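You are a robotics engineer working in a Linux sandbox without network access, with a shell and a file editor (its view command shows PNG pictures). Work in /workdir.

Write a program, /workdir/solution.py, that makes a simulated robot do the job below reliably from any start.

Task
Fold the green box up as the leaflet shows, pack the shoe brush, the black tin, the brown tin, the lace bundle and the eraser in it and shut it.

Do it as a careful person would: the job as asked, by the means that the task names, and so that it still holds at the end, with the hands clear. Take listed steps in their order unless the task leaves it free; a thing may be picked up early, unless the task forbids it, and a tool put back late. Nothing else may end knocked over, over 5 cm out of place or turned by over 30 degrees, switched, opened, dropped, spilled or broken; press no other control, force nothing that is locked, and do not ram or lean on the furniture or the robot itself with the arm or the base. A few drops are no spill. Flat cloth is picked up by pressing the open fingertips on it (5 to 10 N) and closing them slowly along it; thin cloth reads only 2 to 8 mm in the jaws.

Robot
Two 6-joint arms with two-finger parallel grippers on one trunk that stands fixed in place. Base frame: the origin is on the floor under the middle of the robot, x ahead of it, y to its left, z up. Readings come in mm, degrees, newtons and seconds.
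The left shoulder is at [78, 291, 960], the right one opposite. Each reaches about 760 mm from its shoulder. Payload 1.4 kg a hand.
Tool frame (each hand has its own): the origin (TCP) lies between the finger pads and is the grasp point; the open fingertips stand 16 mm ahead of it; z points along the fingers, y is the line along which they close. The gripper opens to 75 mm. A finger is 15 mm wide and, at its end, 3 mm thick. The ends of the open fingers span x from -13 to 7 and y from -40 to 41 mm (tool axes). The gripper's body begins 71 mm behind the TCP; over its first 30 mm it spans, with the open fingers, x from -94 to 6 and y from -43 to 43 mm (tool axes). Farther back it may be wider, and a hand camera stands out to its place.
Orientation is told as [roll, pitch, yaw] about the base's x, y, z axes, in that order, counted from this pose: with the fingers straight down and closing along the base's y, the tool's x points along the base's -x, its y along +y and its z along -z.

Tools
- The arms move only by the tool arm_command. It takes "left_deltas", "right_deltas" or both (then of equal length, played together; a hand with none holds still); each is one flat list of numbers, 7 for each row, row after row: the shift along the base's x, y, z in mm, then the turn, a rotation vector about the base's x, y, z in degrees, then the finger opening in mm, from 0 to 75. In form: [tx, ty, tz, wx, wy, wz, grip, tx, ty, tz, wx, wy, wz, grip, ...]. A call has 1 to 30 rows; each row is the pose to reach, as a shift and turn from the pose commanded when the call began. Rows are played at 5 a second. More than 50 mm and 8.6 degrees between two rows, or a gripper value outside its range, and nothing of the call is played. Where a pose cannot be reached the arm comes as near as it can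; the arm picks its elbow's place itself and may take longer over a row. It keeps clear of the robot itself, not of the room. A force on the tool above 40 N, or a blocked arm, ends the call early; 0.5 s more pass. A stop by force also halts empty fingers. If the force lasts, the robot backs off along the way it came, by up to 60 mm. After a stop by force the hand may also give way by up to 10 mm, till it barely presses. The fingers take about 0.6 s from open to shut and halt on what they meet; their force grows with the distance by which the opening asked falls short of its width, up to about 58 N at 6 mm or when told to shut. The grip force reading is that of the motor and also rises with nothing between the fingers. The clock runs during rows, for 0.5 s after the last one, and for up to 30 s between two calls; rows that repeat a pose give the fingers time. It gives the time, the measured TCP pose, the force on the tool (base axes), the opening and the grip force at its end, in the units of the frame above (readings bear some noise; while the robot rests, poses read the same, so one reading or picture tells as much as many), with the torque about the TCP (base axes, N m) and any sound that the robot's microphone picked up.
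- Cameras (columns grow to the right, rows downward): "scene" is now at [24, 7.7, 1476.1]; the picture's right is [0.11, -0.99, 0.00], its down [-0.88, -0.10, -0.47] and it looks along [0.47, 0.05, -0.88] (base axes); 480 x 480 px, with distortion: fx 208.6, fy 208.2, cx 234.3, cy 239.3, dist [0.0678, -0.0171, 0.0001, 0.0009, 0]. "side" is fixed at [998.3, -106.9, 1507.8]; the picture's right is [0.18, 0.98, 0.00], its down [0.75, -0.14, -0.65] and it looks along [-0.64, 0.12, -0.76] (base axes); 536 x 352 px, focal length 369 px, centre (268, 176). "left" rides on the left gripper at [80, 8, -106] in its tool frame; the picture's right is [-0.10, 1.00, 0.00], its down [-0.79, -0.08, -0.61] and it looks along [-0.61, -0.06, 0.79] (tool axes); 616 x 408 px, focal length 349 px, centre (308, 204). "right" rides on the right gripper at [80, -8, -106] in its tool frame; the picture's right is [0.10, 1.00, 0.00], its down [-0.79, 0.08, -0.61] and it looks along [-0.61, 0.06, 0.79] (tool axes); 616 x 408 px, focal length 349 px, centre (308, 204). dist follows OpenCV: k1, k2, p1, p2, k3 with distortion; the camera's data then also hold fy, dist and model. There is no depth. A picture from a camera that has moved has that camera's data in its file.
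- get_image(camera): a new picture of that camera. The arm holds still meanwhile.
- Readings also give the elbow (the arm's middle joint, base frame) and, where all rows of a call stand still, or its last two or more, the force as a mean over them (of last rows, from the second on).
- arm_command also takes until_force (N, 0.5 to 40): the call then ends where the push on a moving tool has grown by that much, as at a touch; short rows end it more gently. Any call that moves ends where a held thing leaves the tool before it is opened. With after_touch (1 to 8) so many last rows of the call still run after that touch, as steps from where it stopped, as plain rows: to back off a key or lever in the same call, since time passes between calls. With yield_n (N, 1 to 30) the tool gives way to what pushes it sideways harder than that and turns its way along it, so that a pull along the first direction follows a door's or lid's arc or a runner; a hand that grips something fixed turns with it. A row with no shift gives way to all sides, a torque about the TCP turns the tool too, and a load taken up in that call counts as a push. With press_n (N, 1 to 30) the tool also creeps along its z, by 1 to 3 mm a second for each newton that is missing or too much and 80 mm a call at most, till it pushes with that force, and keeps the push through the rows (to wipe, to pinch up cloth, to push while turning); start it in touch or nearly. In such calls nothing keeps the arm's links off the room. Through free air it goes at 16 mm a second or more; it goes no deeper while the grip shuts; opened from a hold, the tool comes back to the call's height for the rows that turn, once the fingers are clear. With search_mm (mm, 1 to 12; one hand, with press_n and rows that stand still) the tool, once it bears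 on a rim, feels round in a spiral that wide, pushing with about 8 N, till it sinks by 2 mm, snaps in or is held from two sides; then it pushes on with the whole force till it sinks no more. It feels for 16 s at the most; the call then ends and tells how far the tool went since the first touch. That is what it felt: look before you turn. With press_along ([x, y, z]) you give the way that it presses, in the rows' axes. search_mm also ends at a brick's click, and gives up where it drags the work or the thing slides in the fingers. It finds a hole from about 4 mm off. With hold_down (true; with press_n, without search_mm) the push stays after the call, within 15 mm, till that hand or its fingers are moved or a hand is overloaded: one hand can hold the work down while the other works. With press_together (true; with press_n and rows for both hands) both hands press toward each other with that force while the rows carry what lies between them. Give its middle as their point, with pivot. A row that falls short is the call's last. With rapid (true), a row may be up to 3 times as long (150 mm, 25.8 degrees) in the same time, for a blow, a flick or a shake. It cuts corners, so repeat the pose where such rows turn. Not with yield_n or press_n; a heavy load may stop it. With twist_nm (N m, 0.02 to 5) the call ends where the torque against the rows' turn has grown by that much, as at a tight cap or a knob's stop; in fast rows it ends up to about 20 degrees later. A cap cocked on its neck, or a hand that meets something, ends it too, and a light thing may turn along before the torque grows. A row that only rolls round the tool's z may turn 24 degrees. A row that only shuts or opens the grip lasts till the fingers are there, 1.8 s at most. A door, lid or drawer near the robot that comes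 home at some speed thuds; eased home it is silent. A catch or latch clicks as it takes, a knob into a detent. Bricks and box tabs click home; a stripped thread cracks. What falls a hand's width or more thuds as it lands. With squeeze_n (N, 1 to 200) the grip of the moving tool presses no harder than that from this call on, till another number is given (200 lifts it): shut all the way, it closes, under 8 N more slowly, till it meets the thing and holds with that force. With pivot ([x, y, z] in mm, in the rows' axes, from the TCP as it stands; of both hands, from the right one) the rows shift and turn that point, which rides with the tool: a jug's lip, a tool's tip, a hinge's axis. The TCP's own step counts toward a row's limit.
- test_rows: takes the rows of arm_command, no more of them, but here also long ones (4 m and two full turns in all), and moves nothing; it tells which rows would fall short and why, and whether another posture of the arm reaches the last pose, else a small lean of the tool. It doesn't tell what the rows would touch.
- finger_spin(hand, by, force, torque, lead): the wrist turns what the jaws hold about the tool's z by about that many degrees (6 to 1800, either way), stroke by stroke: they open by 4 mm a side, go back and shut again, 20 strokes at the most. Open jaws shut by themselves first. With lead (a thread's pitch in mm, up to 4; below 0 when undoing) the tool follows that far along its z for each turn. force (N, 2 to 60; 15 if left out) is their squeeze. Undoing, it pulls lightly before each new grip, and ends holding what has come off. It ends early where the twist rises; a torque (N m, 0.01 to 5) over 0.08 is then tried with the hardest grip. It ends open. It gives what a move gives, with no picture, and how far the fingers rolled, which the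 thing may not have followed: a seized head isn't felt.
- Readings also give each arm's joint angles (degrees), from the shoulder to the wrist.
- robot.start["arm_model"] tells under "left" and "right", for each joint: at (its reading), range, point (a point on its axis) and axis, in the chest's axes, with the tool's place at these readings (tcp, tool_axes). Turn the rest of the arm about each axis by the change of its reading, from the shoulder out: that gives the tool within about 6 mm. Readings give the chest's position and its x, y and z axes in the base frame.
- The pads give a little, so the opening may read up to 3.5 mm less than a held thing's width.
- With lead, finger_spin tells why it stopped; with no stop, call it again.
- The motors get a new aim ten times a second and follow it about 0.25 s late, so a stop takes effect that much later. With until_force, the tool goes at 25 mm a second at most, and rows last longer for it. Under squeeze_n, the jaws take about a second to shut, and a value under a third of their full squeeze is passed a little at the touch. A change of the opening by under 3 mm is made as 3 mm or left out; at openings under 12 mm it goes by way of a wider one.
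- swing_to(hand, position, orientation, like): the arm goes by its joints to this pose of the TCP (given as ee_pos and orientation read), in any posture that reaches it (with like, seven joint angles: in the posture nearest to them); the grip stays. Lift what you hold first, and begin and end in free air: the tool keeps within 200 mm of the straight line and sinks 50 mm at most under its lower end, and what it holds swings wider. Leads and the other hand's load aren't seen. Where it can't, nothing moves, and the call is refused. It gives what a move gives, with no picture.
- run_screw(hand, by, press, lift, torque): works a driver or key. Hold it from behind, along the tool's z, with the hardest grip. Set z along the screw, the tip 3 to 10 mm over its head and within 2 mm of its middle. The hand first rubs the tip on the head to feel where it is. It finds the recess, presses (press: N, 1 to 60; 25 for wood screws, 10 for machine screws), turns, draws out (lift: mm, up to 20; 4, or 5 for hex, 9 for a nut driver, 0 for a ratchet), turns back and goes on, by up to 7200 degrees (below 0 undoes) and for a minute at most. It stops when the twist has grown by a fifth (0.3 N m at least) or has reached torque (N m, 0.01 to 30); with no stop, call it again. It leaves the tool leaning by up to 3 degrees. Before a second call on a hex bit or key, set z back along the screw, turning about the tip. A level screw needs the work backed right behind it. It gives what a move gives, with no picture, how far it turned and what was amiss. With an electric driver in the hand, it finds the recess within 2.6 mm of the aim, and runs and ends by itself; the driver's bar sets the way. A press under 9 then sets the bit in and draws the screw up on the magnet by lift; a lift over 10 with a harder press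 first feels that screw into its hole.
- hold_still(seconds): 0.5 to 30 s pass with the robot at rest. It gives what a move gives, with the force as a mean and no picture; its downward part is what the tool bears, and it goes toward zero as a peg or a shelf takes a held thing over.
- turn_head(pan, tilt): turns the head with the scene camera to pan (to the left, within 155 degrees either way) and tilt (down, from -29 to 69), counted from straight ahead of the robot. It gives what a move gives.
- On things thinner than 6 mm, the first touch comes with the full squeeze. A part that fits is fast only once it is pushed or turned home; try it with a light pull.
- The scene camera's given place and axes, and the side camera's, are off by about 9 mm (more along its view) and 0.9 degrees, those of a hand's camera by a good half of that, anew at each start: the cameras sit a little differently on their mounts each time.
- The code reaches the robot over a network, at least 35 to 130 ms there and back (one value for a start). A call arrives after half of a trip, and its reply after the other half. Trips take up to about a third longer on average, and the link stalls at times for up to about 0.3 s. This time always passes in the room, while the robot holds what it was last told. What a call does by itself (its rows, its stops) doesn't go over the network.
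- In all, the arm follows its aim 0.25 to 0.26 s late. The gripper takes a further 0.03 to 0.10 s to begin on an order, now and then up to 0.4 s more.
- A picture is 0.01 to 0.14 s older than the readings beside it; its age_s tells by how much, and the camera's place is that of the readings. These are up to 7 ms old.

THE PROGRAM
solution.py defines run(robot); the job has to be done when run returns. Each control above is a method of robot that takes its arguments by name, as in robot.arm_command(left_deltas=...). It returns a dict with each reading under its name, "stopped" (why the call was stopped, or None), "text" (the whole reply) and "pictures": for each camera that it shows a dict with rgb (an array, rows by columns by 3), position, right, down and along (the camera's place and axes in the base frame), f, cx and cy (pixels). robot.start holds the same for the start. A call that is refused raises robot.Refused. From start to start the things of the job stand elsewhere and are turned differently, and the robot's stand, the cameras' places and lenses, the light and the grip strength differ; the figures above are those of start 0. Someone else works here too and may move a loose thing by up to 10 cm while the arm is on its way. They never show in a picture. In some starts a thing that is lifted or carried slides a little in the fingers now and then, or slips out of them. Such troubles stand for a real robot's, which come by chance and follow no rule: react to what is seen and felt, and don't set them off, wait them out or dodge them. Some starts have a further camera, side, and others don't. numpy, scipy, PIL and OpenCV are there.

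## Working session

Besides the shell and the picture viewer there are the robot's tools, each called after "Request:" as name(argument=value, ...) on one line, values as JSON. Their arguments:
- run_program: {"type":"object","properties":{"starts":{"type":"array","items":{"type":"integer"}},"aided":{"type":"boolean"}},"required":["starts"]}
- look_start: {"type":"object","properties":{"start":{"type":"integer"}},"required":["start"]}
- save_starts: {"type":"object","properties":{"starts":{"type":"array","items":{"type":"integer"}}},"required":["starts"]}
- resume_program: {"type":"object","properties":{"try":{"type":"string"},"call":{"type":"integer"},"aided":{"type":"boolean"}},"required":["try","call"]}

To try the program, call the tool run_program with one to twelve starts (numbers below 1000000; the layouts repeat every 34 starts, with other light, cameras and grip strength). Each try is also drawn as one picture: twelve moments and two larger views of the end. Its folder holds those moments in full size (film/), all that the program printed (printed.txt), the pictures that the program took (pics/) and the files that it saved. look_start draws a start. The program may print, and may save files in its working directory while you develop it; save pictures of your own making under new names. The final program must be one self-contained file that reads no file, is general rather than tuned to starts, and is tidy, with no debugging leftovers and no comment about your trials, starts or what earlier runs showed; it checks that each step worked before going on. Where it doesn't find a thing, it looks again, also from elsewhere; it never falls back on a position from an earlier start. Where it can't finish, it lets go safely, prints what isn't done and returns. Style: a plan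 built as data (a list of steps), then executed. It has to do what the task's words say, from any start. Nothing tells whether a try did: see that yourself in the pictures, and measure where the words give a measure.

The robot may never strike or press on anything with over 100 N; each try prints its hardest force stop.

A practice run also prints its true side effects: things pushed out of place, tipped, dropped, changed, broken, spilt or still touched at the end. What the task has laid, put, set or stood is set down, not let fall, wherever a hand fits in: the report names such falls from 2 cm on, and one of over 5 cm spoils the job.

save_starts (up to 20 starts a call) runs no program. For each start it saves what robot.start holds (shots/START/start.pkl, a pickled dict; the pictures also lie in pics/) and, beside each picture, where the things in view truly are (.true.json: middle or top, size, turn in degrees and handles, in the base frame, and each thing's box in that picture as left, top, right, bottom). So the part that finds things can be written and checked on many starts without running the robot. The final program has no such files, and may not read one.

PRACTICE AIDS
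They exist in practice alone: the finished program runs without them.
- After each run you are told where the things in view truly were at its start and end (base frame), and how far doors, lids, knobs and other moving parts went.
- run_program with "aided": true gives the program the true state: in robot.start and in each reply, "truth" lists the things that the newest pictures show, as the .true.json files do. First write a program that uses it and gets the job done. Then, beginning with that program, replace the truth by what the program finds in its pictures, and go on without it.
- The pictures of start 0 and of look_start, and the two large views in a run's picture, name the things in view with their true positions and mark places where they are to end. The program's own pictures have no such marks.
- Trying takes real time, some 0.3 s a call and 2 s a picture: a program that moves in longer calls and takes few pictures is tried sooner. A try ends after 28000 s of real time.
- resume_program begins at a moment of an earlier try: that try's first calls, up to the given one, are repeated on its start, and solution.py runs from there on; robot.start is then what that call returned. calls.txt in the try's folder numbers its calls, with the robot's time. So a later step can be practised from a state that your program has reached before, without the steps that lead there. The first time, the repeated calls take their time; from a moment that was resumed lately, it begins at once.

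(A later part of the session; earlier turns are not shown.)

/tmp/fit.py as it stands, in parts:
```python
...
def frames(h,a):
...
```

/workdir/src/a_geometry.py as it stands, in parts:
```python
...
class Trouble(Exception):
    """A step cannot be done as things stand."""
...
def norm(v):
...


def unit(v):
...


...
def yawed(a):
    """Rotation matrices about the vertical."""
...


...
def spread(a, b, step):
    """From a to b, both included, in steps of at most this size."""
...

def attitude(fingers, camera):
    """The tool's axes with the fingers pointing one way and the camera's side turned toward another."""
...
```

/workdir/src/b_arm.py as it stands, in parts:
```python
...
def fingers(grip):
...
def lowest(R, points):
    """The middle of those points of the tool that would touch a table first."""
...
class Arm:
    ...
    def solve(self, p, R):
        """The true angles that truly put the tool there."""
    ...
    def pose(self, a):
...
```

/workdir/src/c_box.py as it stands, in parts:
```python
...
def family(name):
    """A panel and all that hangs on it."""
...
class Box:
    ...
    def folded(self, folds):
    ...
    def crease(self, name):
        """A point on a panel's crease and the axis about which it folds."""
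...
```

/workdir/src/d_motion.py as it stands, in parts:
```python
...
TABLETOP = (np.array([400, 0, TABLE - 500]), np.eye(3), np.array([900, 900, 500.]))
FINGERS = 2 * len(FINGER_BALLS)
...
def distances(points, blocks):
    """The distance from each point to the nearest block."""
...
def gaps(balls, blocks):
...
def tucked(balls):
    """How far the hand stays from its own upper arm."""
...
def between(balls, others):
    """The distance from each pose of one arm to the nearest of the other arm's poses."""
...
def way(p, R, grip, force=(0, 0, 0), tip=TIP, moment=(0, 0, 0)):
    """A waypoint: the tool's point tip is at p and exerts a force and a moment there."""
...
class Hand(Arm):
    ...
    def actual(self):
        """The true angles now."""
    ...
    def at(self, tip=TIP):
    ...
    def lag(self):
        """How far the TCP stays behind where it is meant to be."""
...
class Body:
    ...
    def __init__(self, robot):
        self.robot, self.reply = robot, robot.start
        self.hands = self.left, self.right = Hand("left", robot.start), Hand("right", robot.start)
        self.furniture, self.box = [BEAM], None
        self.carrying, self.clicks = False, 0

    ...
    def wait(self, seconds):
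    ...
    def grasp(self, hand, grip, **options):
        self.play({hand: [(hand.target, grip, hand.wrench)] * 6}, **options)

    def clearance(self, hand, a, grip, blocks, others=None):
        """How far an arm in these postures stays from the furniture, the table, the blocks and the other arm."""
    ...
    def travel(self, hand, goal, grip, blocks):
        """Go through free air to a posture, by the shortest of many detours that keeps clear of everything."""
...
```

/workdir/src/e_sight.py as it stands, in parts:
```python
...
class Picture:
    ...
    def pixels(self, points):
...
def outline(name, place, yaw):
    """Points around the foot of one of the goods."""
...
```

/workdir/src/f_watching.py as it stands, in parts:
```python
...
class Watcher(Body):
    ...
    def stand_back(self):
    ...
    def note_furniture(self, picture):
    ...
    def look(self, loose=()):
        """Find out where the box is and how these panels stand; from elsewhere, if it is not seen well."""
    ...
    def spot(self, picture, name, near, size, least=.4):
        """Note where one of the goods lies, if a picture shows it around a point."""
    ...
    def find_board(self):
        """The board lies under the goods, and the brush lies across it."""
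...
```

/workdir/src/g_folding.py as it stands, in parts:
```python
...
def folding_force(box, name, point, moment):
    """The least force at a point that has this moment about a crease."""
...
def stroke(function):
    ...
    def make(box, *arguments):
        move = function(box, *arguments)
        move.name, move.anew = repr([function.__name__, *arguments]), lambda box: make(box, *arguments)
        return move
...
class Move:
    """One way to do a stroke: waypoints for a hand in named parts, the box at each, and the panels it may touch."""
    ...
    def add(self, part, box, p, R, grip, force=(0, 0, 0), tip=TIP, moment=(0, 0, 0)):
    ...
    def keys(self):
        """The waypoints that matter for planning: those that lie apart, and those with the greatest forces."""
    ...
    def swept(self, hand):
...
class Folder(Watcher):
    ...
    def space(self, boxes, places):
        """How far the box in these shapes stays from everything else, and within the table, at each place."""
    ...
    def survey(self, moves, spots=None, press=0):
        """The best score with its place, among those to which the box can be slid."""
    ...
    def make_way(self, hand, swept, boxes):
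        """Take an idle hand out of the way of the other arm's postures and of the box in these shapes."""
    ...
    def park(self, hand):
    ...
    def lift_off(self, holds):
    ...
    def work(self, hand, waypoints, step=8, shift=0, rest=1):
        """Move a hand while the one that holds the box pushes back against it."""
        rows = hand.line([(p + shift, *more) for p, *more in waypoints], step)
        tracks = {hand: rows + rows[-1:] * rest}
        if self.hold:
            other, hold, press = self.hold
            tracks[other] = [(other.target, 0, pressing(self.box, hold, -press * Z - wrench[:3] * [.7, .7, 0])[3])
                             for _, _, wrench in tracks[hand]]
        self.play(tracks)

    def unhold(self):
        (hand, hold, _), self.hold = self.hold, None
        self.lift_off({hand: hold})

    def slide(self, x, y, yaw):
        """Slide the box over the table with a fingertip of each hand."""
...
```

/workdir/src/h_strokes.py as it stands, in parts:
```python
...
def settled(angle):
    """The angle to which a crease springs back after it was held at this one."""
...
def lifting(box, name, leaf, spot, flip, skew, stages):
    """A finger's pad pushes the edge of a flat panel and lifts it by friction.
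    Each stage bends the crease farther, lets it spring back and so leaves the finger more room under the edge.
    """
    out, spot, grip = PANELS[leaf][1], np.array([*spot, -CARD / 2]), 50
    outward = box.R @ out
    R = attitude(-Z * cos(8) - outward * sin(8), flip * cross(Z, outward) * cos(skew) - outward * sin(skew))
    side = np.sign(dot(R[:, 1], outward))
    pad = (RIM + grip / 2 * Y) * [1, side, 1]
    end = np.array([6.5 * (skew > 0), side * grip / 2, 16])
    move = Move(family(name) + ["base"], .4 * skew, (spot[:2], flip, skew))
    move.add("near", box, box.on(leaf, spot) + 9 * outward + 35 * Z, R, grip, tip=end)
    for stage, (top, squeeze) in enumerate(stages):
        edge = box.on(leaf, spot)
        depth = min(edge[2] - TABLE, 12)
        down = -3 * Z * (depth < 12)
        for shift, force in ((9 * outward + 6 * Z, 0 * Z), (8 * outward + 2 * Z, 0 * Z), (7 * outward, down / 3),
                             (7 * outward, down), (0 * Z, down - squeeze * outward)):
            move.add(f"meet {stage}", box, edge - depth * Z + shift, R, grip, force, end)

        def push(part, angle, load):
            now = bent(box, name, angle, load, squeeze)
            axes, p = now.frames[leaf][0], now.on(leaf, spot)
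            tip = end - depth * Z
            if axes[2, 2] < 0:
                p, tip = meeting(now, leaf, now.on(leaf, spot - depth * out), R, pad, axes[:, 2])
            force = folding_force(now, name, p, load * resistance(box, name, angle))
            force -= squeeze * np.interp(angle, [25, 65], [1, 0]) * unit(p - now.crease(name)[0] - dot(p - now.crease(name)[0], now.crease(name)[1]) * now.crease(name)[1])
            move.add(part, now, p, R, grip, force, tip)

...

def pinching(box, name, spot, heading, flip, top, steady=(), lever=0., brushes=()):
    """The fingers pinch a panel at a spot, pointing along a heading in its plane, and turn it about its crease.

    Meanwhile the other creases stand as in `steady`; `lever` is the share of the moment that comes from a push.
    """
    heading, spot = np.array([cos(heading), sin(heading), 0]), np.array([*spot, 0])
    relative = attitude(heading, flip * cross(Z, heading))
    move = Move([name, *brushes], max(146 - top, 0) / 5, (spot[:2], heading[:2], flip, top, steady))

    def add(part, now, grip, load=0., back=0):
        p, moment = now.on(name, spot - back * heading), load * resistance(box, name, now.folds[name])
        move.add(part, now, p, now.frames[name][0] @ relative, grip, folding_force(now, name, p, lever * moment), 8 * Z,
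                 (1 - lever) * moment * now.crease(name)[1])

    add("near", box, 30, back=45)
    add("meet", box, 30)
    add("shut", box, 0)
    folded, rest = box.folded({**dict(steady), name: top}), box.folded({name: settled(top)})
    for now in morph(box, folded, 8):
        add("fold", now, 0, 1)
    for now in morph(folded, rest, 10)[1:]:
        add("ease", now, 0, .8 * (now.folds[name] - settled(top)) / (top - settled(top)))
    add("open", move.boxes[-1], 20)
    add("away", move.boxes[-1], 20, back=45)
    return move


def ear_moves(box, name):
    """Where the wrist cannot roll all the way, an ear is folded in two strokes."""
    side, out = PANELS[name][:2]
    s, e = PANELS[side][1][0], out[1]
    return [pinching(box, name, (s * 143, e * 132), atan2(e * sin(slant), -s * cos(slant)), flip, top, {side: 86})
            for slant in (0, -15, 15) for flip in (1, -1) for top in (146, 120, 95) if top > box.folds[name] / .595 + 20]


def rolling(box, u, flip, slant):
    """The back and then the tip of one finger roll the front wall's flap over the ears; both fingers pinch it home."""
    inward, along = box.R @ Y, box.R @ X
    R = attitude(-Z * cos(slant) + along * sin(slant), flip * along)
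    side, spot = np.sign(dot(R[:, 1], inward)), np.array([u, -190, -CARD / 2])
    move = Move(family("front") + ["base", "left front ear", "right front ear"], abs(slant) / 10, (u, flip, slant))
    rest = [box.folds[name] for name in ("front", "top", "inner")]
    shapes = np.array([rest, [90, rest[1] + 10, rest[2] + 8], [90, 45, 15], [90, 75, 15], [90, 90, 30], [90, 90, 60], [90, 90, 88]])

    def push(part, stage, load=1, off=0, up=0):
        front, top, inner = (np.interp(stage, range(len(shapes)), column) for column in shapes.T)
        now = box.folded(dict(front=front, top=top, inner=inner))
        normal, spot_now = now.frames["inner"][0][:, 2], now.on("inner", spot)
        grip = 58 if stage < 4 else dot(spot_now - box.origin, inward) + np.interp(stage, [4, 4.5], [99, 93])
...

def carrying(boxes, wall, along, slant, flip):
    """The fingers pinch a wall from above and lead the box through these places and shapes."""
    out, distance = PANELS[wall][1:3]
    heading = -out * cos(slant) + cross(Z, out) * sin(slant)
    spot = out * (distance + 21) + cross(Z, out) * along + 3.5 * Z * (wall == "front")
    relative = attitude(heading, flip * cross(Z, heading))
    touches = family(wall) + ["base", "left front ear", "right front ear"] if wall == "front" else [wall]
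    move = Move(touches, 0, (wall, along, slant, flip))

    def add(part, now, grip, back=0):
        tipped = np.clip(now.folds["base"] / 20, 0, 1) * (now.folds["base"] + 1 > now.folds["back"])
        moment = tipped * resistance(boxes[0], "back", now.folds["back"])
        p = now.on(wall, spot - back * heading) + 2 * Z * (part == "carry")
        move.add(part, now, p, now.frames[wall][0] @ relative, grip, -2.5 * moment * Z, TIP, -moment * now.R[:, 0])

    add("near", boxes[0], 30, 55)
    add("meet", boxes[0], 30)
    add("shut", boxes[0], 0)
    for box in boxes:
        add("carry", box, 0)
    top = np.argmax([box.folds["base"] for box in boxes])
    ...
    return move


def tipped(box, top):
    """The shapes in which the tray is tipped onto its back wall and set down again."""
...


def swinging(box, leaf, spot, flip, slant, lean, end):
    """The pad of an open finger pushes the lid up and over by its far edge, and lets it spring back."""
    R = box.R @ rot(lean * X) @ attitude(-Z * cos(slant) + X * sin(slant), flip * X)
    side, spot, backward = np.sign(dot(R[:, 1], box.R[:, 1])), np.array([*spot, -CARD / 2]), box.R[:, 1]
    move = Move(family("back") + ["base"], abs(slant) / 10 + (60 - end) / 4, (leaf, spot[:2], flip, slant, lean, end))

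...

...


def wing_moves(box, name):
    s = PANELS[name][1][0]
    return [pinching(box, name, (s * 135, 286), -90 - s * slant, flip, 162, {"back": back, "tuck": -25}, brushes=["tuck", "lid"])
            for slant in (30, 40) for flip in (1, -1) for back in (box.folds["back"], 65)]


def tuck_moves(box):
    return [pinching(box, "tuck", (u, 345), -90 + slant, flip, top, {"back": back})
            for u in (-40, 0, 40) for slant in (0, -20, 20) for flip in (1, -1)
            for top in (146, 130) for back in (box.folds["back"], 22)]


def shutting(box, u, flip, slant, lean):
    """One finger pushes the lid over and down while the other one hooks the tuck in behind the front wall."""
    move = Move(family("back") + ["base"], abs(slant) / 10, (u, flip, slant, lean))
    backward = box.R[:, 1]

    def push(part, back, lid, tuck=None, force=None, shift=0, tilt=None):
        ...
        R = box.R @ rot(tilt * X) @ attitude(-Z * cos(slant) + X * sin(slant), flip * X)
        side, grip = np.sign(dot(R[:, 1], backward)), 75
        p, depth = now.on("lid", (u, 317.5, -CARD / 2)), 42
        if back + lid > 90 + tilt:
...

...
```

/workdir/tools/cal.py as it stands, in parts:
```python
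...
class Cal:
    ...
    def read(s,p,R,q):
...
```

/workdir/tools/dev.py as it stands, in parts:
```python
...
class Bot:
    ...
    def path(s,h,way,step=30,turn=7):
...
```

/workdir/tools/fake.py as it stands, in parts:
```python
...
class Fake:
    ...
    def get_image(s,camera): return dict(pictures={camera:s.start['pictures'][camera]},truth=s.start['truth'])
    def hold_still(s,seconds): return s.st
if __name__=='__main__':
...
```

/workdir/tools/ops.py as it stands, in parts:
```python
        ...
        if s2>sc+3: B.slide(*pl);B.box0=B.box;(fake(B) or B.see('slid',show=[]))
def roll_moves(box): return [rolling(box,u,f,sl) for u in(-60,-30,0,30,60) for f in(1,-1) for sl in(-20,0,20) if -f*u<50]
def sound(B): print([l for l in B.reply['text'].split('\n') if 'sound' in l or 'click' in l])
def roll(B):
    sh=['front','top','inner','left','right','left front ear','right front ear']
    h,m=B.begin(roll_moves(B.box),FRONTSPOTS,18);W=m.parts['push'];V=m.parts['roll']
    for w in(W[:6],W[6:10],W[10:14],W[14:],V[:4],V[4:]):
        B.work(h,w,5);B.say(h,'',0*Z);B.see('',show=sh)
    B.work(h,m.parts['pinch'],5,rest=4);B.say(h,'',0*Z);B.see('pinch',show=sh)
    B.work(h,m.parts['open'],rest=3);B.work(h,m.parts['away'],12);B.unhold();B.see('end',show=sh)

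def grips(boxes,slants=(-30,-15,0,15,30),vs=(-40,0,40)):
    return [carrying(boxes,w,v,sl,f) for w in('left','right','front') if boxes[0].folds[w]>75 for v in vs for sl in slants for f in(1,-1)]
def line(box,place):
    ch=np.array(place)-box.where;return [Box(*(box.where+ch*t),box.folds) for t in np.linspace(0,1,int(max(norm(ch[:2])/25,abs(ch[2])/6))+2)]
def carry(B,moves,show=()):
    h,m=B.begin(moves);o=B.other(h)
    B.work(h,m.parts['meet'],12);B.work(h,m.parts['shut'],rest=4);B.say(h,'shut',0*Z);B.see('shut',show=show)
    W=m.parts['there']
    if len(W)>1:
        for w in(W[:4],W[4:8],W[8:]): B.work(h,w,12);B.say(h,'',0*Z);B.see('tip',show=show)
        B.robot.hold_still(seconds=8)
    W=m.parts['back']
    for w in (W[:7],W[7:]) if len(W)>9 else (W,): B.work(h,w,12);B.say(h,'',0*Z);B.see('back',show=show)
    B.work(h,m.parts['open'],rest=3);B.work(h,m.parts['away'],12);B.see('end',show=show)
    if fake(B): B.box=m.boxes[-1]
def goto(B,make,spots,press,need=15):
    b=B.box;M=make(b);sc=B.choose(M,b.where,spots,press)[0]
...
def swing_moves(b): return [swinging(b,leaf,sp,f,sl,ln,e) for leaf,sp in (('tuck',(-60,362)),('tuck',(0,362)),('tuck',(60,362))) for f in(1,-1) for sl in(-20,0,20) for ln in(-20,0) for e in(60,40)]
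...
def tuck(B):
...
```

```bash
cd /workdir; python3 - <<'E'
s=open('src/h_strokes.py').read()
for f in ('lifting','pinching','rolling','carrying','swinging','shutting'): s=s.replace(f'def {f}(',f'@stroke\ndef {f}(')
s=s.replace(", .4 * skew, (spot[:2], flip, skew))",", .4 * skew)").replace(", (spot[:2], heading[:2], flip, top, steady))",")").replace(", abs(slant) / 10, (u, flip, slant))",", abs(slant) / 10)")
s=s.replace("Move(touches, 0, (wall, along, slant, flip))",'Move(touches, 8 * (wall == "front"))').replace(", (leaf, spot[:2], flip, slant, lean, end))",")").replace(", (u, flip, slant, lean))",")")
s=s.replace('''    for stage, (top, squeeze) in enumerate(stages):
''','''    stages = [(top, squeeze) for top, squeeze in stages[:-1] if settled(top) + 2 > box.folds[name]] + [stages[-1]]
    for stage, (top, squeeze) in enumerate(stages):
''')
s=s.replace('''            force -= squeeze * np.interp(angle, [25, 65], [1, 0]) * unit(p - now.crease(name)[0] - dot(p - now.crease(name)[0], now.crease(name)[1]) * now.crease(name)[1])
''','''            origin, axis = now.crease(name)
            force -= squeeze * np.interp(angle, [25, 65], [1, 0]) * unit(p - origin - dot(p - origin, axis) * axis)
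''')
s=s.replace('''        depth = min(edge[2] - TABLE, 12)
''','''        depth = np.clip(edge[2] - TABLE, 0, 12)
''')
s=s.replace('''@stroke
def pinching(''','''def side_moves(box, name):
    return [lifting(box, name, name, (PANELS[name][1][0] * 154.4, v), flip, skew, ((19, 10), (45, 7.5), (153, 5)))
            for v in (-70, -35, 0, 35, 70) for flip in (1, -1) for skew in (0, 12, 24)]


def front_moves(box):
    return [lifting(box, "front", "inner", (u, -203.3), flip, skew, ((13.5, 9.5), (42, 4), (88, 3)))
            for u in (-85, -25, 25, 85) for flip in (1, -1) for skew in (0, 12)]


@stroke
def pinching(''')
s=s.replace("flip, top, {side: 86})","flip, top, {side: 87})")
a=s.index("@stroke\ndef carrying");b=s.index("    out, distance = PANELS[wall]")
s=s[:a]+'''def roll_moves(box):
    return [rolling(box, u, flip, slant) for u in (-60, -30, 0, 30, 60) for flip in (1, -1) for slant in (-20, 0, 20) if -flip * u < 50]


@stroke
def ridging(box, u, lean, flip, twist):
    """Shut fingers press the ridge of the rolled front wall down, so that its tabs drop into their slots."""
    R = box.R @ attitude(-Z * cos(lean) + X * sin(lean), flip * Y * cos(twist) + X * sin(twist))
    move = Move(family("front") + ["left front ear", "right front ear"], abs(twist) / 5 + abs(lean) / 10)
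    for part, height, force in (("near", 28, 0), ("press", 4, 0), ("press", 0, 4), ("press", 0, 24), ("harder", 0, 29),
                                ("away", 0, 0), ("away", 30, 0)):
        move.add(part, box, box.place((u, -87, 56 + height)), R, 0, -force * Z, lowest(R, fingers(0)))
    return move


def ridge_moves(box):
    return [ridging(box, u, lean, flip, twist) for u in (-80, -50, 50, 80) for lean in (-25, -10, 0, 10, 25)
            for flip in (1, -1) for twist in (-30, 0, 30)]


@stroke
def carrying(box, course, wall, along, slant, flip):
    """The fingers pinch a wall from above and lead the box along a course of places and folds."""
    boxes = [Box(*(where + (box.where - course[0][0]) * share), {**box.folds, **folds})
             for (where, folds), share in zip(course, np.linspace(1, 0, len(course)))]
'''+s[b:]
a=s.index("def tipped(");b=s.index("@stroke\ndef swinging")
s=s[:a]+'''def carry_moves(box, course, slants=(-30, -15, 0, 15, 30), spots=(-40, 0, 40)):
    return [carrying(box, course, wall, along, slant, flip) for wall in ("left", "right", "front") if box.folds[wall] > 70
            for along in spots for slant in slants for flip in (1, -1)]


def tipping(box, top=80):
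    """The folds with which the tray is tipped onto its back wall (progress 0 to 1) and set down again (1 to 2)."""
    rest = settled(.87 * top) - 3
    up = [((a / top) ** 1.3, {"base": a, "back": max(a, box.folds["back"])}) for a in spread(0, top, 10)]
    down = [(1 + max(1 - a / rest, 0), {"base": a, "back": max(a, rest)})
            for a in np.r_[spread(top, rest, 15)[1:], spread(rest, 0, 8)[1:]]]
    progress, folds = zip(*up, *down)
    return np.array(progress), folds


'''+s[b:]
s=s.replace('''def wing_moves(box, name):''','''def swing_moves(box):
    return [swinging(box, "tuck", (u, 362), flip, slant, lean, end) for u in (-60, 0, 60) for flip in (1, -1)
            for slant in (-20, 0, 20) for lean in (-20, 0) for end in (60, 40)]


def wing_moves(box, name):''')
s=s.replace('''162, {"back": back, "tuck": -25}, brushes=["tuck", "lid"])
            for slant in (30, 40) for flip in (1, -1) for back in (box.folds["back"], 65)]''','''162, {**steady, "tuck": -25}, ["tuck", "lid"])
            for slant in (30, 40) for flip in (1, -1) for steady in ({}, {"back": 65})]''')
s=s.replace('''flip, top, {"back": back})
            for u in (-40, 0, 40) for slant in (0, -20, 20) for flip in (1, -1)
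            for top in (146, 130) for back in (box.folds["back"], 22)]''','''flip, top, steady) for u in (-40, 0, 40) for slant in (0, -20, 20)
            for flip in (1, -1) for top in (146, 130) for steady in ({}, {"back": 22})]''')
s=s.replace("steady=(), lever=0., brushes=())","steady, brushes=())").replace("{**dict(steady), name: top}","{**steady, name: top}")
s=s.replace('''    Meanwhile the other creases stand as in `steady`; `lever` is the share of the moment that comes from a push.
''','''    Meanwhile the other creases stand as in `steady`, and the fingers may brush some other panels.
''')
s=s.replace('''        move.add(part, now, p, now.frames[name][0] @ relative, grip, folding_force(now, name, p, lever * moment), 8 * Z,
                 (1 - lever) * moment * now.crease(name)[1])''','''        move.add(part, now, p, now.frames[name][0] @ relative, grip, tip=8 * Z, moment=moment * now.crease(name)[1])''')
# shutting: keep the opening once the tuck is in
s=s.replace('''        side, grip = np.sign(dot(R[:, 1], backward)), 75
''','''        side, grip = np.sign(dot(R[:, 1], backward)), move.ways[-1][2] if move.ways else 75
''')
s+='''

def shut_moves(box):
    return [shutting(box, u, flip, slant, lean) for u in (-50, 0, 50) for flip in (1, -1) for slant in (0, -15, 15) for lean in (-30, -10)]
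'''
open('src/h_strokes.py','w').write(s)
s=open('src/g_folding.py').read()
s=s.replace("repr([function.__name__, *arguments]), lambda box: make(box, *arguments)","repr([function.__name__] + [a for a in arguments if not isinstance(a, list)]), lambda box: make(box, *arguments)")
open('src/g_folding.py','w').write(s)
E
cat > src/i_packing.py <<'E'
# ---------------------------------------------------------------- packing

DOWN = attitude(-Z, -X)
GRIP = np.array([-2, 0, 8.])   # the point of the tool that lies in the middle of a held thing
SQUEEZE = 20
# Where the goods go in the tray (u, v, yaw); they leave room for the fingers, the lid's wings and its tuck.
ARRANGEMENTS = [dict(zip(GOODS, np.array(slots) * [side, 1, 1])) for side in (1, -1) for slots in (
    [(-28, -36, 0), (-57, 33, 0), (6, 33, 0), (64, 35, 90), (60, -36, 0)],
    [(-28, -36, 0), (-57, 33, 0), (6, 33, 0), (64, -22, 90), (60, 52, 0)])]
Grips = collections.namedtuple("Grips", "score width offset lean tilt R middle height")


def as_block(name, place, yaw):
    half = np.array(GOODS[name][:3]) / 2
    return place + half * Z, yawed(yaw), half * ([.9, .9, 1] if half[0] == half[1] else 1)


class Packer(Folder):
    """Puts the goods into the tray."""

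    def grips(self, hand, name, place, yaw, spare, blocks):
        """The ways for a hand to hold one of the goods that lies at a place, with the fingers opened by so much more."""
        length, width, height, _ = GOODS[name]
        turns = range(0, 360, 15 if length == width else 90 if length < 60 else 180)
        offsets = [0] + [side * share * (length - 40) for side in (-1, 1) for share in (.25, .5) if length > 60]
        tilts = (0,) if length == width else (0, -7, 7, -14, 14)
        turn, offset, lean, tilt = np.array(list(itertools.product(turns, offsets, range(-14, 50, 7), tilts)), float).T
        R = yawed(yaw + turn) @ rot(tilt[:, None] * X) @ rot(-lean[:, None] * Y) @ DOWN
        held = np.where(turn % 180, length, width)
        opening = np.minimum(held + spare, 75)
        points = (fingers(0)[::4] + np.sign(fingers(9)[::4] * Y) * opening[:, None, None] / 2 - GRIP) @ R.swapaxes(1, 2)
        over, middle = 2.5 - points[..., 2].min(1), place + offset[:, None] * yawed(yaw + turn)[..., 0]
        points += (middle + over[:, None] * Z)[:, None]
        p = middle + over[:, None] * Z - R @ GRIP
        a = hand.solve(np.array([p, p + 90 * Z, p + 15 * Z - 55 * R[..., 2]]), R)
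        score = np.minimum(np.minimum(3 * hand.room(a).min(0), 30), 3 * (height - 6 - (opening + held) / 2 * sin(abs(tilt))))
        good = score > 0
        balls = hand.balls(a[:, good], opening[good])
        score[good] = np.min([score[good], gaps(balls, self.room).min((0, 2)) - 5, tucked(balls).min(0) - 15,
                              gaps(balls, blocks + [self.board, TABLETOP])[..., FINGERS:].min((0, 2)),
                              4 * distances(points[good], blocks).min(-1) - 4], 0)
        score -= abs(tilt) / 3 + abs(offset) / 8 + abs(lean - 10) / 12
        return Grips(*(part[score > 0] for part in (score, held, offset, lean, tilt, R, middle, over)))

    def around(self, box, goods, name):
        """The walls of the tray and the other goods, as obstacles."""
        return box.blocks(["base"]) + [as_block(other, *where) for other, where in goods.items() if other != name]

    def picks(self, name):
        return {hand: self.grips(hand, name, *self.goods[name], 18, self.around(self.box, self.goods, name)) for hand in self.hands}

    def transfer(self, name, picks, box, slot, goods):
        """The best way to bring one of the goods to a slot: score, hand, width held, and the waypoints there and here."""
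        best = 0, None
        for hand, here in picks.items():
            there = self.grips(hand, name, box.place((*slot[:2], CARD)), box.yaw + slot[2], 9, self.around(box, goods, name))
            if len(here.score) and len(there.score):
                width, offset, lean, tilt = (abs(a[:, None] - b) for a, b in zip(here[1:5], there[1:5]))
                scores = np.minimum(here.score[:, None], there.score) + (here.score[:, None] + there.score) / 20
                scores -= 99 * (width + offset) + (lean * GOODS[name][0] / 300) ** 2 / 2 + (tilt / 4) ** 2
                i, j = np.unravel_index(scores.argmax(), scores.shape)
                if scores[i, j] > best[0]:
                    best = scores[i, j], (hand, here.width[i], *((grips.middle[k] + here.height[i] * Z, grips.R[k])
                                                                 for grips, k in ((here, i), (there, j))))
        return best

    def rate_arrangement(self, slots, picks, box):
        """The least room that the hands have while they pack the goods in this way."""
        goods, least = dict(self.goods), 99
        for name in picks:
            least = min(least, self.transfer(name, picks[name], box, slots[name], goods)[0])
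            goods[name] = box.place((*slots[name][:2], CARD)), box.yaw + slots[name][2]
            if least <= 0:
                break
        return least

    def packed(self, name):
        """Whether one of the goods lies in the tray, clear of where the wings and the tuck come down."""
        if name not in self.goods:
            return False
        u, v, _ = ((outline(name, *self.goods[name]) - self.box.origin) @ self.box.R).T
        return abs(u).max() < 93 and v.min() > -68 and v.max() < 92

    def inspect(self, hand, name, size):
        """Note where a hand's camera shows the goods; one of them has to be near its last place."""
        picture = self.picture(hand.name)
        for other, (place, yaw) in list(self.goods.items()):
            if other != name and picture.at(picture.clear, picture.pixels(outline(other, place, yaw))).min() > .5:
                self.spot(picture, other, place, 20, .5)
        place, _ = self.goods.pop(name)
        if not self.spot(picture, name, place, size, .25):
            raise Trouble(f"the {name} is not where it should be")

    def fetch(self, name, slot):
        """Bring a hand over one of the goods, look at it from there and choose how to move it."""
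        for _ in range(3):
            plan = self.transfer(name, self.picks(name), self.box, slot, self.goods)[1]
            if not plan:
                raise Trouble(f"the hands find no room to pack the {name}")
            hand, width, (p, R), _ = plan
            over = way(p + 15 * Z - 55 * R[:, 2], R, 75, tip=GRIP)
            self.park(self.other(hand))
            self.travel(hand, hand.solve(*over[:2]), 75, self.around(self.box, self.goods, None))
            before = outline(name, *self.goods[name])
            self.inspect(hand, name, 125)
            if cdist(before, outline(name, *self.goods[name])).min(1).max() < 15:
                return self.transfer(name, {hand: self.picks(name)[hand]}, self.box, slot, self.goods)[1] or plan
        raise Trouble(f"the {name} does not lie still")

    def set_down(self, hand, p, R, width, blocks):
        """Bring a held thing over a place, set it down with a light push and let go of it."""
        self.travel(hand, hand.solve(*way(p + 90 * Z, R, 0, tip=GRIP)[:2]), 0, blocks)
        self.move({hand: [way(p + 25 * Z, R, 0, tip=GRIP)]}, 16, rest=0)
        self.move({hand: [way(p + 2 * Z, R, 0, tip=GRIP), way(p, R, 0, -3 * Z, GRIP)]}, 7, rest=2)
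        self.carrying = False
        self.grasp(hand, min(width + 9, 75))
        self.move({hand: [way(p + height * Z, R, hand.grip, tip=GRIP) for height in (3, 90)]}, 16)

    def pack(self, name):
        if name not in self.goods:
            self.find_goods([name])
        slot = self.arrangement[name]
        hand, width, (p, R), target = self.fetch(name, slot)
        opening = min(width + 18, 75)
        self.move({hand: [way(p + 25 * Z, R, opening, tip=GRIP), way(p, R, opening, tip=GRIP)]}, 9, rest=2)
        self.grasp(hand, 0, squeeze_n=SQUEEZE)
        blocks = [(middle, axes, half + 12) for middle, axes, half in self.around(self.box, self.goods, name)]
        del self.goods[name]
        if abs(hand.opening - width + 1.5) > 6:
            raise Trouble(f"the fingers did not get hold of the {name}")
        self.carrying = True
        try:
            self.move({hand: [way(p + 90 * Z, R, 0, tip=GRIP)]}, 16)
            self.set_down(hand, *target, width, blocks)
        except Trouble:
            if self.carrying and hand.opening > width / 2:
                self.set_down(hand, p, R, width, blocks)
            raise
        self.goods[name] = self.box.place((*slot[:2], CARD)), self.box.yaw + slot[2]
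        self.grasp(hand, 75)
        self.inspect(hand, name, 60)
E
cat > src/j_job.py <<'E'
# ---------------------------------------------------------------- the steps

# Where the free hand may press the box down (u, v, height).
FRONT_SPOTS = [(u, v, CARD) for u in (-60, -20, 20, 60) for v in (-40, 0, 40)]
TRAY_SPOTS = [(u, v, CARD) for u in (-45, 0, 45) for v in (-35, 10)]
RIM_SPOTS = [(u, v, 54.5) for u in (-101.5, 101.5) for v in (-60, -30, 20)]
SHUT_SPOTS = [spot for spot in RIM_SPOTS if spot[1] < 0] + [(u, -89, 56) for u in (-90, -60, 60, 90)]


class Job(Packer):
    """The steps of the leaflet. Each leaves in `box` what it expects; a look afterwards tells how it went."""

    def start(self, make, spots, press, need=12):
        """Begin the best of some moves, after shifting the box if the hands have too little room where it stands."""
        moves = make(self.box)
        score, *choice = self.choose(moves, self.box.where, spots, press)
        if score < need:
            better, place = self.survey(moves, spots, press)
            if better > score + 3:
                self.shift(place)
                score, *choice = self.choose(make(self.box), self.box.where, spots, press)
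        return self.begin(*choice, press)

    def shift(self, place):
        box = self.box
        if max(box.folds["left"], box.folds["right"]) > 70:
            change = place - box.where
            course = [(box.where + change * t, {}) for t in spread(0, 1, 1 / max(norm(change[:2]) / 25, abs(change[2]) / 6, 1))]
            self.carry(carry_moves(box, course))
        else:
            self.slide(*place)
        self.look()

    def pinch(self, hand, move, thickness):
        self.work(hand, move.parts["meet"], 12)
        self.grasp(hand, 0, squeeze_n=200)
        if abs(hand.opening - thickness + 1) > thickness / 2.2:
            raise Trouble("the fingers did not get hold of the card")

    def let_go(self, hand, move):
        self.carrying, self.box = False, move.boxes[-1]
        self.work(hand, move.parts["open"], rest=3)
        self.work(hand, move.parts["away"], 14)
        self.unhold()

    def carry(self, moves):
        hand, move = self.begin(*self.choose(moves, self.box.where)[1:])
        self.pinch(hand, move, 10 if "front" in move.touches else CARD)
        self.carrying = True
        if len(move.parts["there"]) > 1:
            self.work(hand, move.parts["there"], 14)
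            self.wait(8)
        self.work(hand, move.parts["back"], 14)
        self.let_go(hand, move)

    def lift(self, make, spots):
        hand, move = self.start(make, spots, 18, 14)
        count, shift = sum(part.startswith("lift") for part in move.parts), 0
        for stage in range(count):
            self.work(hand, move.parts[f"meet {stage}"], 8, shift)
            if stage == 0 and count == 3:
                shift = -hand.lag() * Z
            self.work(hand, move.parts[f"lift {stage}"], 5.5, shift)
            if stage < count - 1:
                self.wait(1.5)
                if norm(hand.lag()) > 24:
                    raise Trouble("the finger slipped off the card's edge")
            else:
                self.insist(hand, move.parts[f"lift {stage}"][-1], shift)
                self.wait(8)
            self.work(hand, move.parts[f"ease {stage}"], 9, shift)
        self.box = move.boxes[-1]
        self.work(hand, move.parts["away"], 14)
        self.unhold()

    def insist(self, hand, waypoint, shift):
        """Push harder while the card holds the finger back."""
        p, R, grip, wrench = waypoint
        for _ in range(3):
            force = norm(wrench[:3])
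            behind = dot(hand.lag(), wrench[:3]) / force
            if behind < 3 or force > 12:
                break
            wrench = wrench * (1 + min(.4 * behind, 3.5) / force)
            self.work(hand, [(p, R, grip, wrench)], 5, shift, rest=2)

    def fold(self, make, spots, need=12):
        hand, move = self.start(make, spots, 14, need)
        self.pinch(hand, move, CARD)
        self.work(hand, move.parts["fold"], 9)
        self.wait(8)
        self.work(hand, move.parts["ease"], 12)
        self.let_go(hand, move)

    def raise_side(self, name):
        inward = -PANELS[name][1][0]
        self.lift(lambda box: side_moves(box, name), [(inward * u, v, CARD) for u in (0, 40) for v in (-60, -20, 20, 60)])

    def fold_ear(self, name):
        rows = (0, 50, 118, 190) if "front" in name else (0, -50)
        self.fold(lambda box: ear_moves(box, name), [(u, v, CARD) for u in (-50, 0, 50) for v in rows])

    def raise_front(self, _):
        self.lift(front_moves, FRONT_SPOTS)

    def roll_over(self, hand, push):
        """Push the front wall's flap over the ears, easing off each time that it catches on them."""
        self.work(hand, push[:13], 6)
        (p, R, grip, wrench), goal = push[11], 13
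        for _ in range(20):
            self.work(hand, [push[goal]], 6)
            behind = -hand.lag()[2]
            if behind > 6.5:
                self.work(hand, [(p, R, grip, .3 * wrench)], 6)
            elif goal == len(push) - 1:
                return
            goal = min(goal + (behind < 11), len(push) - 1)
        raise Trouble("the flap does not get past the ears")

    def lock_front(self, _):
        self.clicks = 0
        hand, move = self.start(roll_moves, FRONT_SPOTS, 18)
        self.roll_over(hand, move.parts["push"])
        self.work(hand, move.parts["roll"], 6)
        self.work(hand, move.parts["pinch"], 6, rest=4)
        if not 6 < hand.opening < 13:
            raise Trouble("the fingers did not get hold of the front wall")
        self.box, other = move.boxes[-1], self.other(hand)
        self.unhold()
        busy = np.array([hand.balls(hand.solve(p, R), grip) for p, R, grip, _ in move.ways[-3:]])

        def room(ridge):
            score = self.rate(other, ridge, self.box.where[None])[0][0] * .6 ** self.tried[ridge.name]
            return score if score < 0 else min(score, between(ridge.swept(other), busy).min() - 15)

        ridge = max(ridge_moves(self.box), key=room)
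        if room(ridge) <= 0:
            raise Trouble("the free hand finds no room to press the front wall home")
        self.tried[ridge.name] += 1
        self.travel(other, other.solve(*ridge.ways[0][:2]), 0, self.box.blocks())
        for part in ("press", "harder"):
            if self.clicks < 2:
                self.grasp(hand, 0)
                self.work(other, ridge.parts[part], 5, rest=3)
                self.grasp(hand, 20)
        self.work(hand, move.parts["away"], 12)
        self.work(other, ridge.parts["away"], 10)

    def raise_back(self, _):
        """Tip the tray onto its back wall. The box slides meanwhile, so that neither tray nor lid meets anything."""
        box, random = self.box, self.random
        progress, folds = tipping(box)
        shapes, top = [box.folded(f) for f in folds], progress.searchsorted(1)

        def places(routes, steps):
            there, on = np.minimum(progress[steps], 1)[:, None], np.maximum(progress[steps] - 1, 0)[:, None]
            return box.where + (routes[:, :1] - box.where) * there + (routes[:, 1:] - routes[:, :1]) * on

        def clear(routes):
            free = 25 - norm(np.diff(routes, axis=1, prepend=box.where + 0 * routes[:, :1]) * [1, 1, 2]).sum(1) / 100
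            for k in range(len(shapes) - 1, 2, -1):
                good = free > 0
                free[good] = np.minimum(free[good], self.space([shapes[k]], places(routes[good], [k])[:, 0]))
            return free

        def rate(routes, hand, move):
            return self.rate(hand, move, places(routes, np.clip(move.kept - 3, 0, len(shapes) - 1)))[0]

        spots = box.where + random.uniform([-150, -330, -115], [220, 200, 30], (3000, 3))
        ends = [spots[self.space(these, spots) > 3] for these in ([shapes[top], shapes[-4]], shapes[-1:])]
        if not min(map(len, ends)):
            raise Trouble("there is no room to tip the tray")
        routes = np.stack([random.choice(end, 2000) for end in ends], 1)
        routes = routes[np.argsort(-clear(routes))[:120]]
        room, found = clear(routes), []
        moves = carry_moves(box, [(box.where, f) for f in folds], range(-45, 46, 15), (-60, -35, 0, 35, 60))
        rated = [(np.minimum(rate(routes, hand, move), room) * .6 ** self.tried[move.name], hand, move) for move in moves
                 for hand in self.hands if hand.room(hand.solve(*move.ways[1][:2])) > 2 and move.keys]
        for scores, hand, move in sorted(rated, key=lambda r: -r[0].max())[:5]:
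            route = routes[scores.argmax()]
            for size in (20, 14, 10, 6, 4):
                near = np.r_[[route], route + size * random.normal(size=(50, 2, 3)) * [1, 1, .4]]
                scores = np.minimum(rate(near, hand, move), clear(near))
                route = near[scores.argmax()]
            found.append((scores.max(), route, move))
        if not found or max(score for score, _, _ in found) <= 0:
            raise Trouble("the hands find no room to tip the tray")
        _, route, move = max(found, key=lambda f: f[0])
        self.carry([carrying(box, list(zip(places(route[None], slice(None))[0], folds)), *move.arguments[1:])])

    def raise_lid(self, _):
        hand, move = self.start(swing_moves, TRAY_SPOTS + RIM_SPOTS, 14)
        self.work(hand, move.parts["push"], 14)
        self.wait(8)
        self.box = move.boxes[-1]
        self.work(hand, move.parts["ease"] + move.parts["away"], 16)
        self.unhold()

    def fold_wing(self, name):
        self.fold(lambda box: wing_moves(box, name), TRAY_SPOTS, 7)

    def fold_tuck(self, _):
        self.fold(tuck_moves, TRAY_SPOTS + RIM_SPOTS)

    def arrange(self):
        """Choose how the goods go into the tray, and shift the tray if the hands cannot fill it where it stands."""
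        self.find_goods(list(GOODS))
        picks, box = {name: self.picks(name) for name in GOODS}, self.box

        def best(place):
            return max(((self.rate_arrangement(slots, picks, Box(*place, box.folds)), i) for i, slots in enumerate(ARRANGEMENTS)))

        score, i = best(box.where)
        self.arrangement = ARRANGEMENTS[i]
        return score

    def shut(self, _):
        hand, move = self.start(shut_moves, SHUT_SPOTS, 12)
        self.work(hand, move.parts["over"], 12, rest=2)
        self.box = move.boxes[move.held - 1]
        self.unhold()
        self.make_way(self.other(hand), move.swept(hand), move.keys[4])
        for part in ("hook", "enter", "down", "press"):
            self.work(hand, move.parts[part], 8, rest=2)
        self.wait(8)
        self.box = move.boxes[-1]
        self.work(hand, move.parts["away"], 10)

    def back_off(self):
        """Let go, and draw the hands back from what they touch; shut fingers that hold the box down leave last."""
        self.carrying = False
        for hand in sorted(self.hands, key=lambda hand: -hand.opening):
            if self.hold and hand is self.hold[0]:
                self.hold = None
            p, R = hand.pose(hand.actual())
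            grip = min(hand.opening + 18, 75) if hand.opening > .8 or hand.grip else 0
            for out in (unit(Z - 2 * R[:, 2]), -R[:, 2], Z) if self.clearance(hand, hand.actual(), grip, self.box.blocks()) < 15 else ():
                with contextlib.suppress(Trouble):
                    self.work(hand, [(p, R, grip, np.zeros(6))], rest=3)
                    self.work(hand, [(p + 55 * out, R, grip, np.zeros(6))], 12)
                    break
        self.hold = None
E
python3 - <<'E'
s=open('/workdir/src/g_folding.py').read()
s=s.replace('''        move.name, move.anew = repr([function.__name__] + [a for a in arguments if not isinstance(a, list)]), lambda box: make(box, *arguments)
''','''        move.name = repr([function.__name__] + [a for a in arguments if not isinstance(a, list)])
        move.arguments, move.anew = arguments, lambda box: make(box, *arguments)
''')
s=s.replace('''        (hand, hold, _), self.hold = self.hold, None
        self.lift_off({hand: hold})''','''        if self.hold:
            (hand, hold, _), self.hold = self.hold, None
            self.lift_off({hand: hold})''')
open('/workdir/src/g_folding.py','w').write(s)
s=open('/workdir/src/d_motion.py').read()
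s=s.replace("hand.wrench)] * 6}","hand.wrench)] * 5}")
open('/workdir/src/d_motion.py','w').write(s)
E
cat > src/k_plan.py <<'E'
# ---------------------------------------------------------------- the plan

# A folding step is done when each panel of its goal stands at least at that angle.
Step = collections.namedtuple("Step", "words action thing goal loose", defaults=({}, ()))
LID = ["back", "lid", "tuck"]
PLAN = [
    *(Step(f"raise the {side} side", Job.raise_side, side, {side: 83}, [side]) for side in ("right", "left")),
    *(Step(f"fold the {ear} in", Job.fold_ear, ear, {ear: 78}, [ear]) for ear in ("right front ear", "left front ear", "right back ear")),
    Step("raise the front wall", Job.raise_front, None, {"front": 35}, family("front")),
    Step("roll the front wall over its ears and lock it", Job.lock_front, None, {"front": 82, "inner": 75}, family("front")),
    Step("fold the left back ear in", Job.fold_ear, "left back ear", {"left back ear": 78}, ["left back ear"]),
    Step("raise the back wall", Job.raise_back, None, {"back": 22}, ["back"]),
    Step("raise the lid", Job.raise_lid, None, {"lid": 11}, LID),
    *(Step(f"fold the {wing} in", Job.fold_wing, wing, {wing: 89}, [wing] + LID) for wing in ("right wing", "left wing")),
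    Step("fold the tuck in", Job.fold_tuck, None, {"tuck": 66}, LID),
    *(Step(f"pack the {name}", Job.pack, name) for name in GOODS),
    Step("shut the lid", Job.shut, None, {"back": 80, "lid": 85}, LID),
]
ATTEMPTS = 6


def done(job, step):
    return all(job.box.folds[name] >= least for name, least in step.goal.items()) if step.goal else job.packed(step.thing)


def carry_out(job, step):
    """Try a step till a look shows that it is done."""
    for _ in range(ATTEMPTS):
        if done(job, step):
            return
        try:
            step.action(job, step.thing)
        except Trouble as trouble:
            print(f"{step.words}: {trouble}")
            job.back_off()
        job.look(step.loose)
    if not done(job, step):
        raise Trouble(f"could not {step.words}")
E
cat > tools/dv.py <<'E'
"""development shell: loads src/*"""
import sys,os,glob,pickle,time
sys.path.insert(0,'/workdir/tools')
for _f in sorted(glob.glob('/workdir/src/*.py')): exec(compile(open(_f).read(),_f,'exec'),globals())
np.set_printoptions(precision=1,suppress=True,linewidth=200)
TN={'left side':'left','right side':'right','front wall':'front','wall top':'top','inner wall':'inner','back wall':'back','left lid wing':'left wing','right lid wing':'right wing','lid flap':'tuck','tuck flap':'tuck','tuck':'tuck'}
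def things(r): t=r.get('truth',[]);return {x['name']:x for x in (t['things'] if isinstance(t,dict) else t)}
def short(n): return n if ' ' not in n else ''.join(w[0] for w in n.split())
E
cat > tools/dry.py <<'E'
"""dry run against an ideal robot: python3 tools/dry.py START..."""
from dv import *
from fake import Fake
class Dry(Job):
    def __init__(s,n):
        r=Fake(n);super().__init__(r);T=s.T=things(r.start);g=T['green box'];s.box=Box(*g['centre'][:2],g['yaw']);s.out=[]
        s.note_furniture(s.picture('scene'));s.find_board();s.stand_back()
    def find_goods(s,names):
        for n in names: t=s.T[n];s.goods[n]=np.r_[t['centre'][:2],749.],t['yaw']+90*(n=='eraser')
    def see(s,*a): return 1
    def inspect(s,*a): pass
    def grasp(s,h,g,**o): super().grasp(h,g,**o);h.opening=g or s.width
    def pinch(s,h,m,t): s.width=t-1;super().pinch(h,m,t)
    def fetch(s,n,slot): r=super().fetch(n,slot);s.width=r[1];s.out.append(f'{r[0].name[0]}{s.transfer(n,s.picks(n),s.box,slot,s.goods)[0]:.0f}');return r
    def work(s,h,w,*a,**k):
        super().work(h,w,*a,**k)
        if k.get('rest')==4: h.opening=8.5
    def choose(s,*a): s.last=r=super().choose(*a);return r
    def begin(s,h,m,*a):
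        s.out.append(f'{h.name[0] if h else "-"}{s.last[0]:.0f}');return super().begin(h,m,*a)
    def shift(s,p): s.out.append('>%d,%d,%d'%tuple(p-s.box.where));super().shift(p)
def go(n,B=None,steps=None,save=None):
    B=B or Dry(n);t00=time.process_time()
    for i,st in enumerate(PLAN):
        if steps and i not in steps: continue
        if save: pickle.dump({k:v for k,v in B.__dict__.items() if k not in('last',)},open(f'/tmp/dry_{n}_{i}.pkl','wb'))
        B.out=[];t=time.process_time()
        try:
            if st.thing=='shoe brush': B.out.append(f'A{B.arrange():.0f}')
            for k in range(3):
                if not done(B,st): st.action(B,st.thing);B.look(st.loose)
        except Trouble as e:
            print(f'{i}:',*B.out,'FAIL',e,B.box.where.round(),end=' ');break
        print(f'{i}:',*B.out,f'({time.process_time()-t:.0f})' if time.process_time()-t>9 else '',end='| ',flush=True)
    print('cpu',round(time.process_time()-t00),'rows',B.robot.rows//2);return B
def load(n,i):
    B=Dry.__new__(Dry);B.__dict__.update(pickle.load(open(f'/tmp/dry_{n}_{i}.pkl','rb')));return B
if __name__=='__main__':
    for n in sys.argv[1:]: print(n,end=') ');go(int(n),save=True)
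E
sed -i 's/def hold_still(s,seconds): return s.st/def hold_still(s,seconds): return s.st\n    def turn_head(s,**k): return s.st/' tools/fake.py
export OMP_NUM_THREADS=1 OPENBLAS_NUM_THREADS=1; time python3 tools/dry.py 12
```

```text
12) 0: l29 FAIL the finger slipped off the card's edge [339.  81.  39.] cpu 1 rows 105
real	0m1.779s
user	0m1.579s
sys	0m0.112s
```

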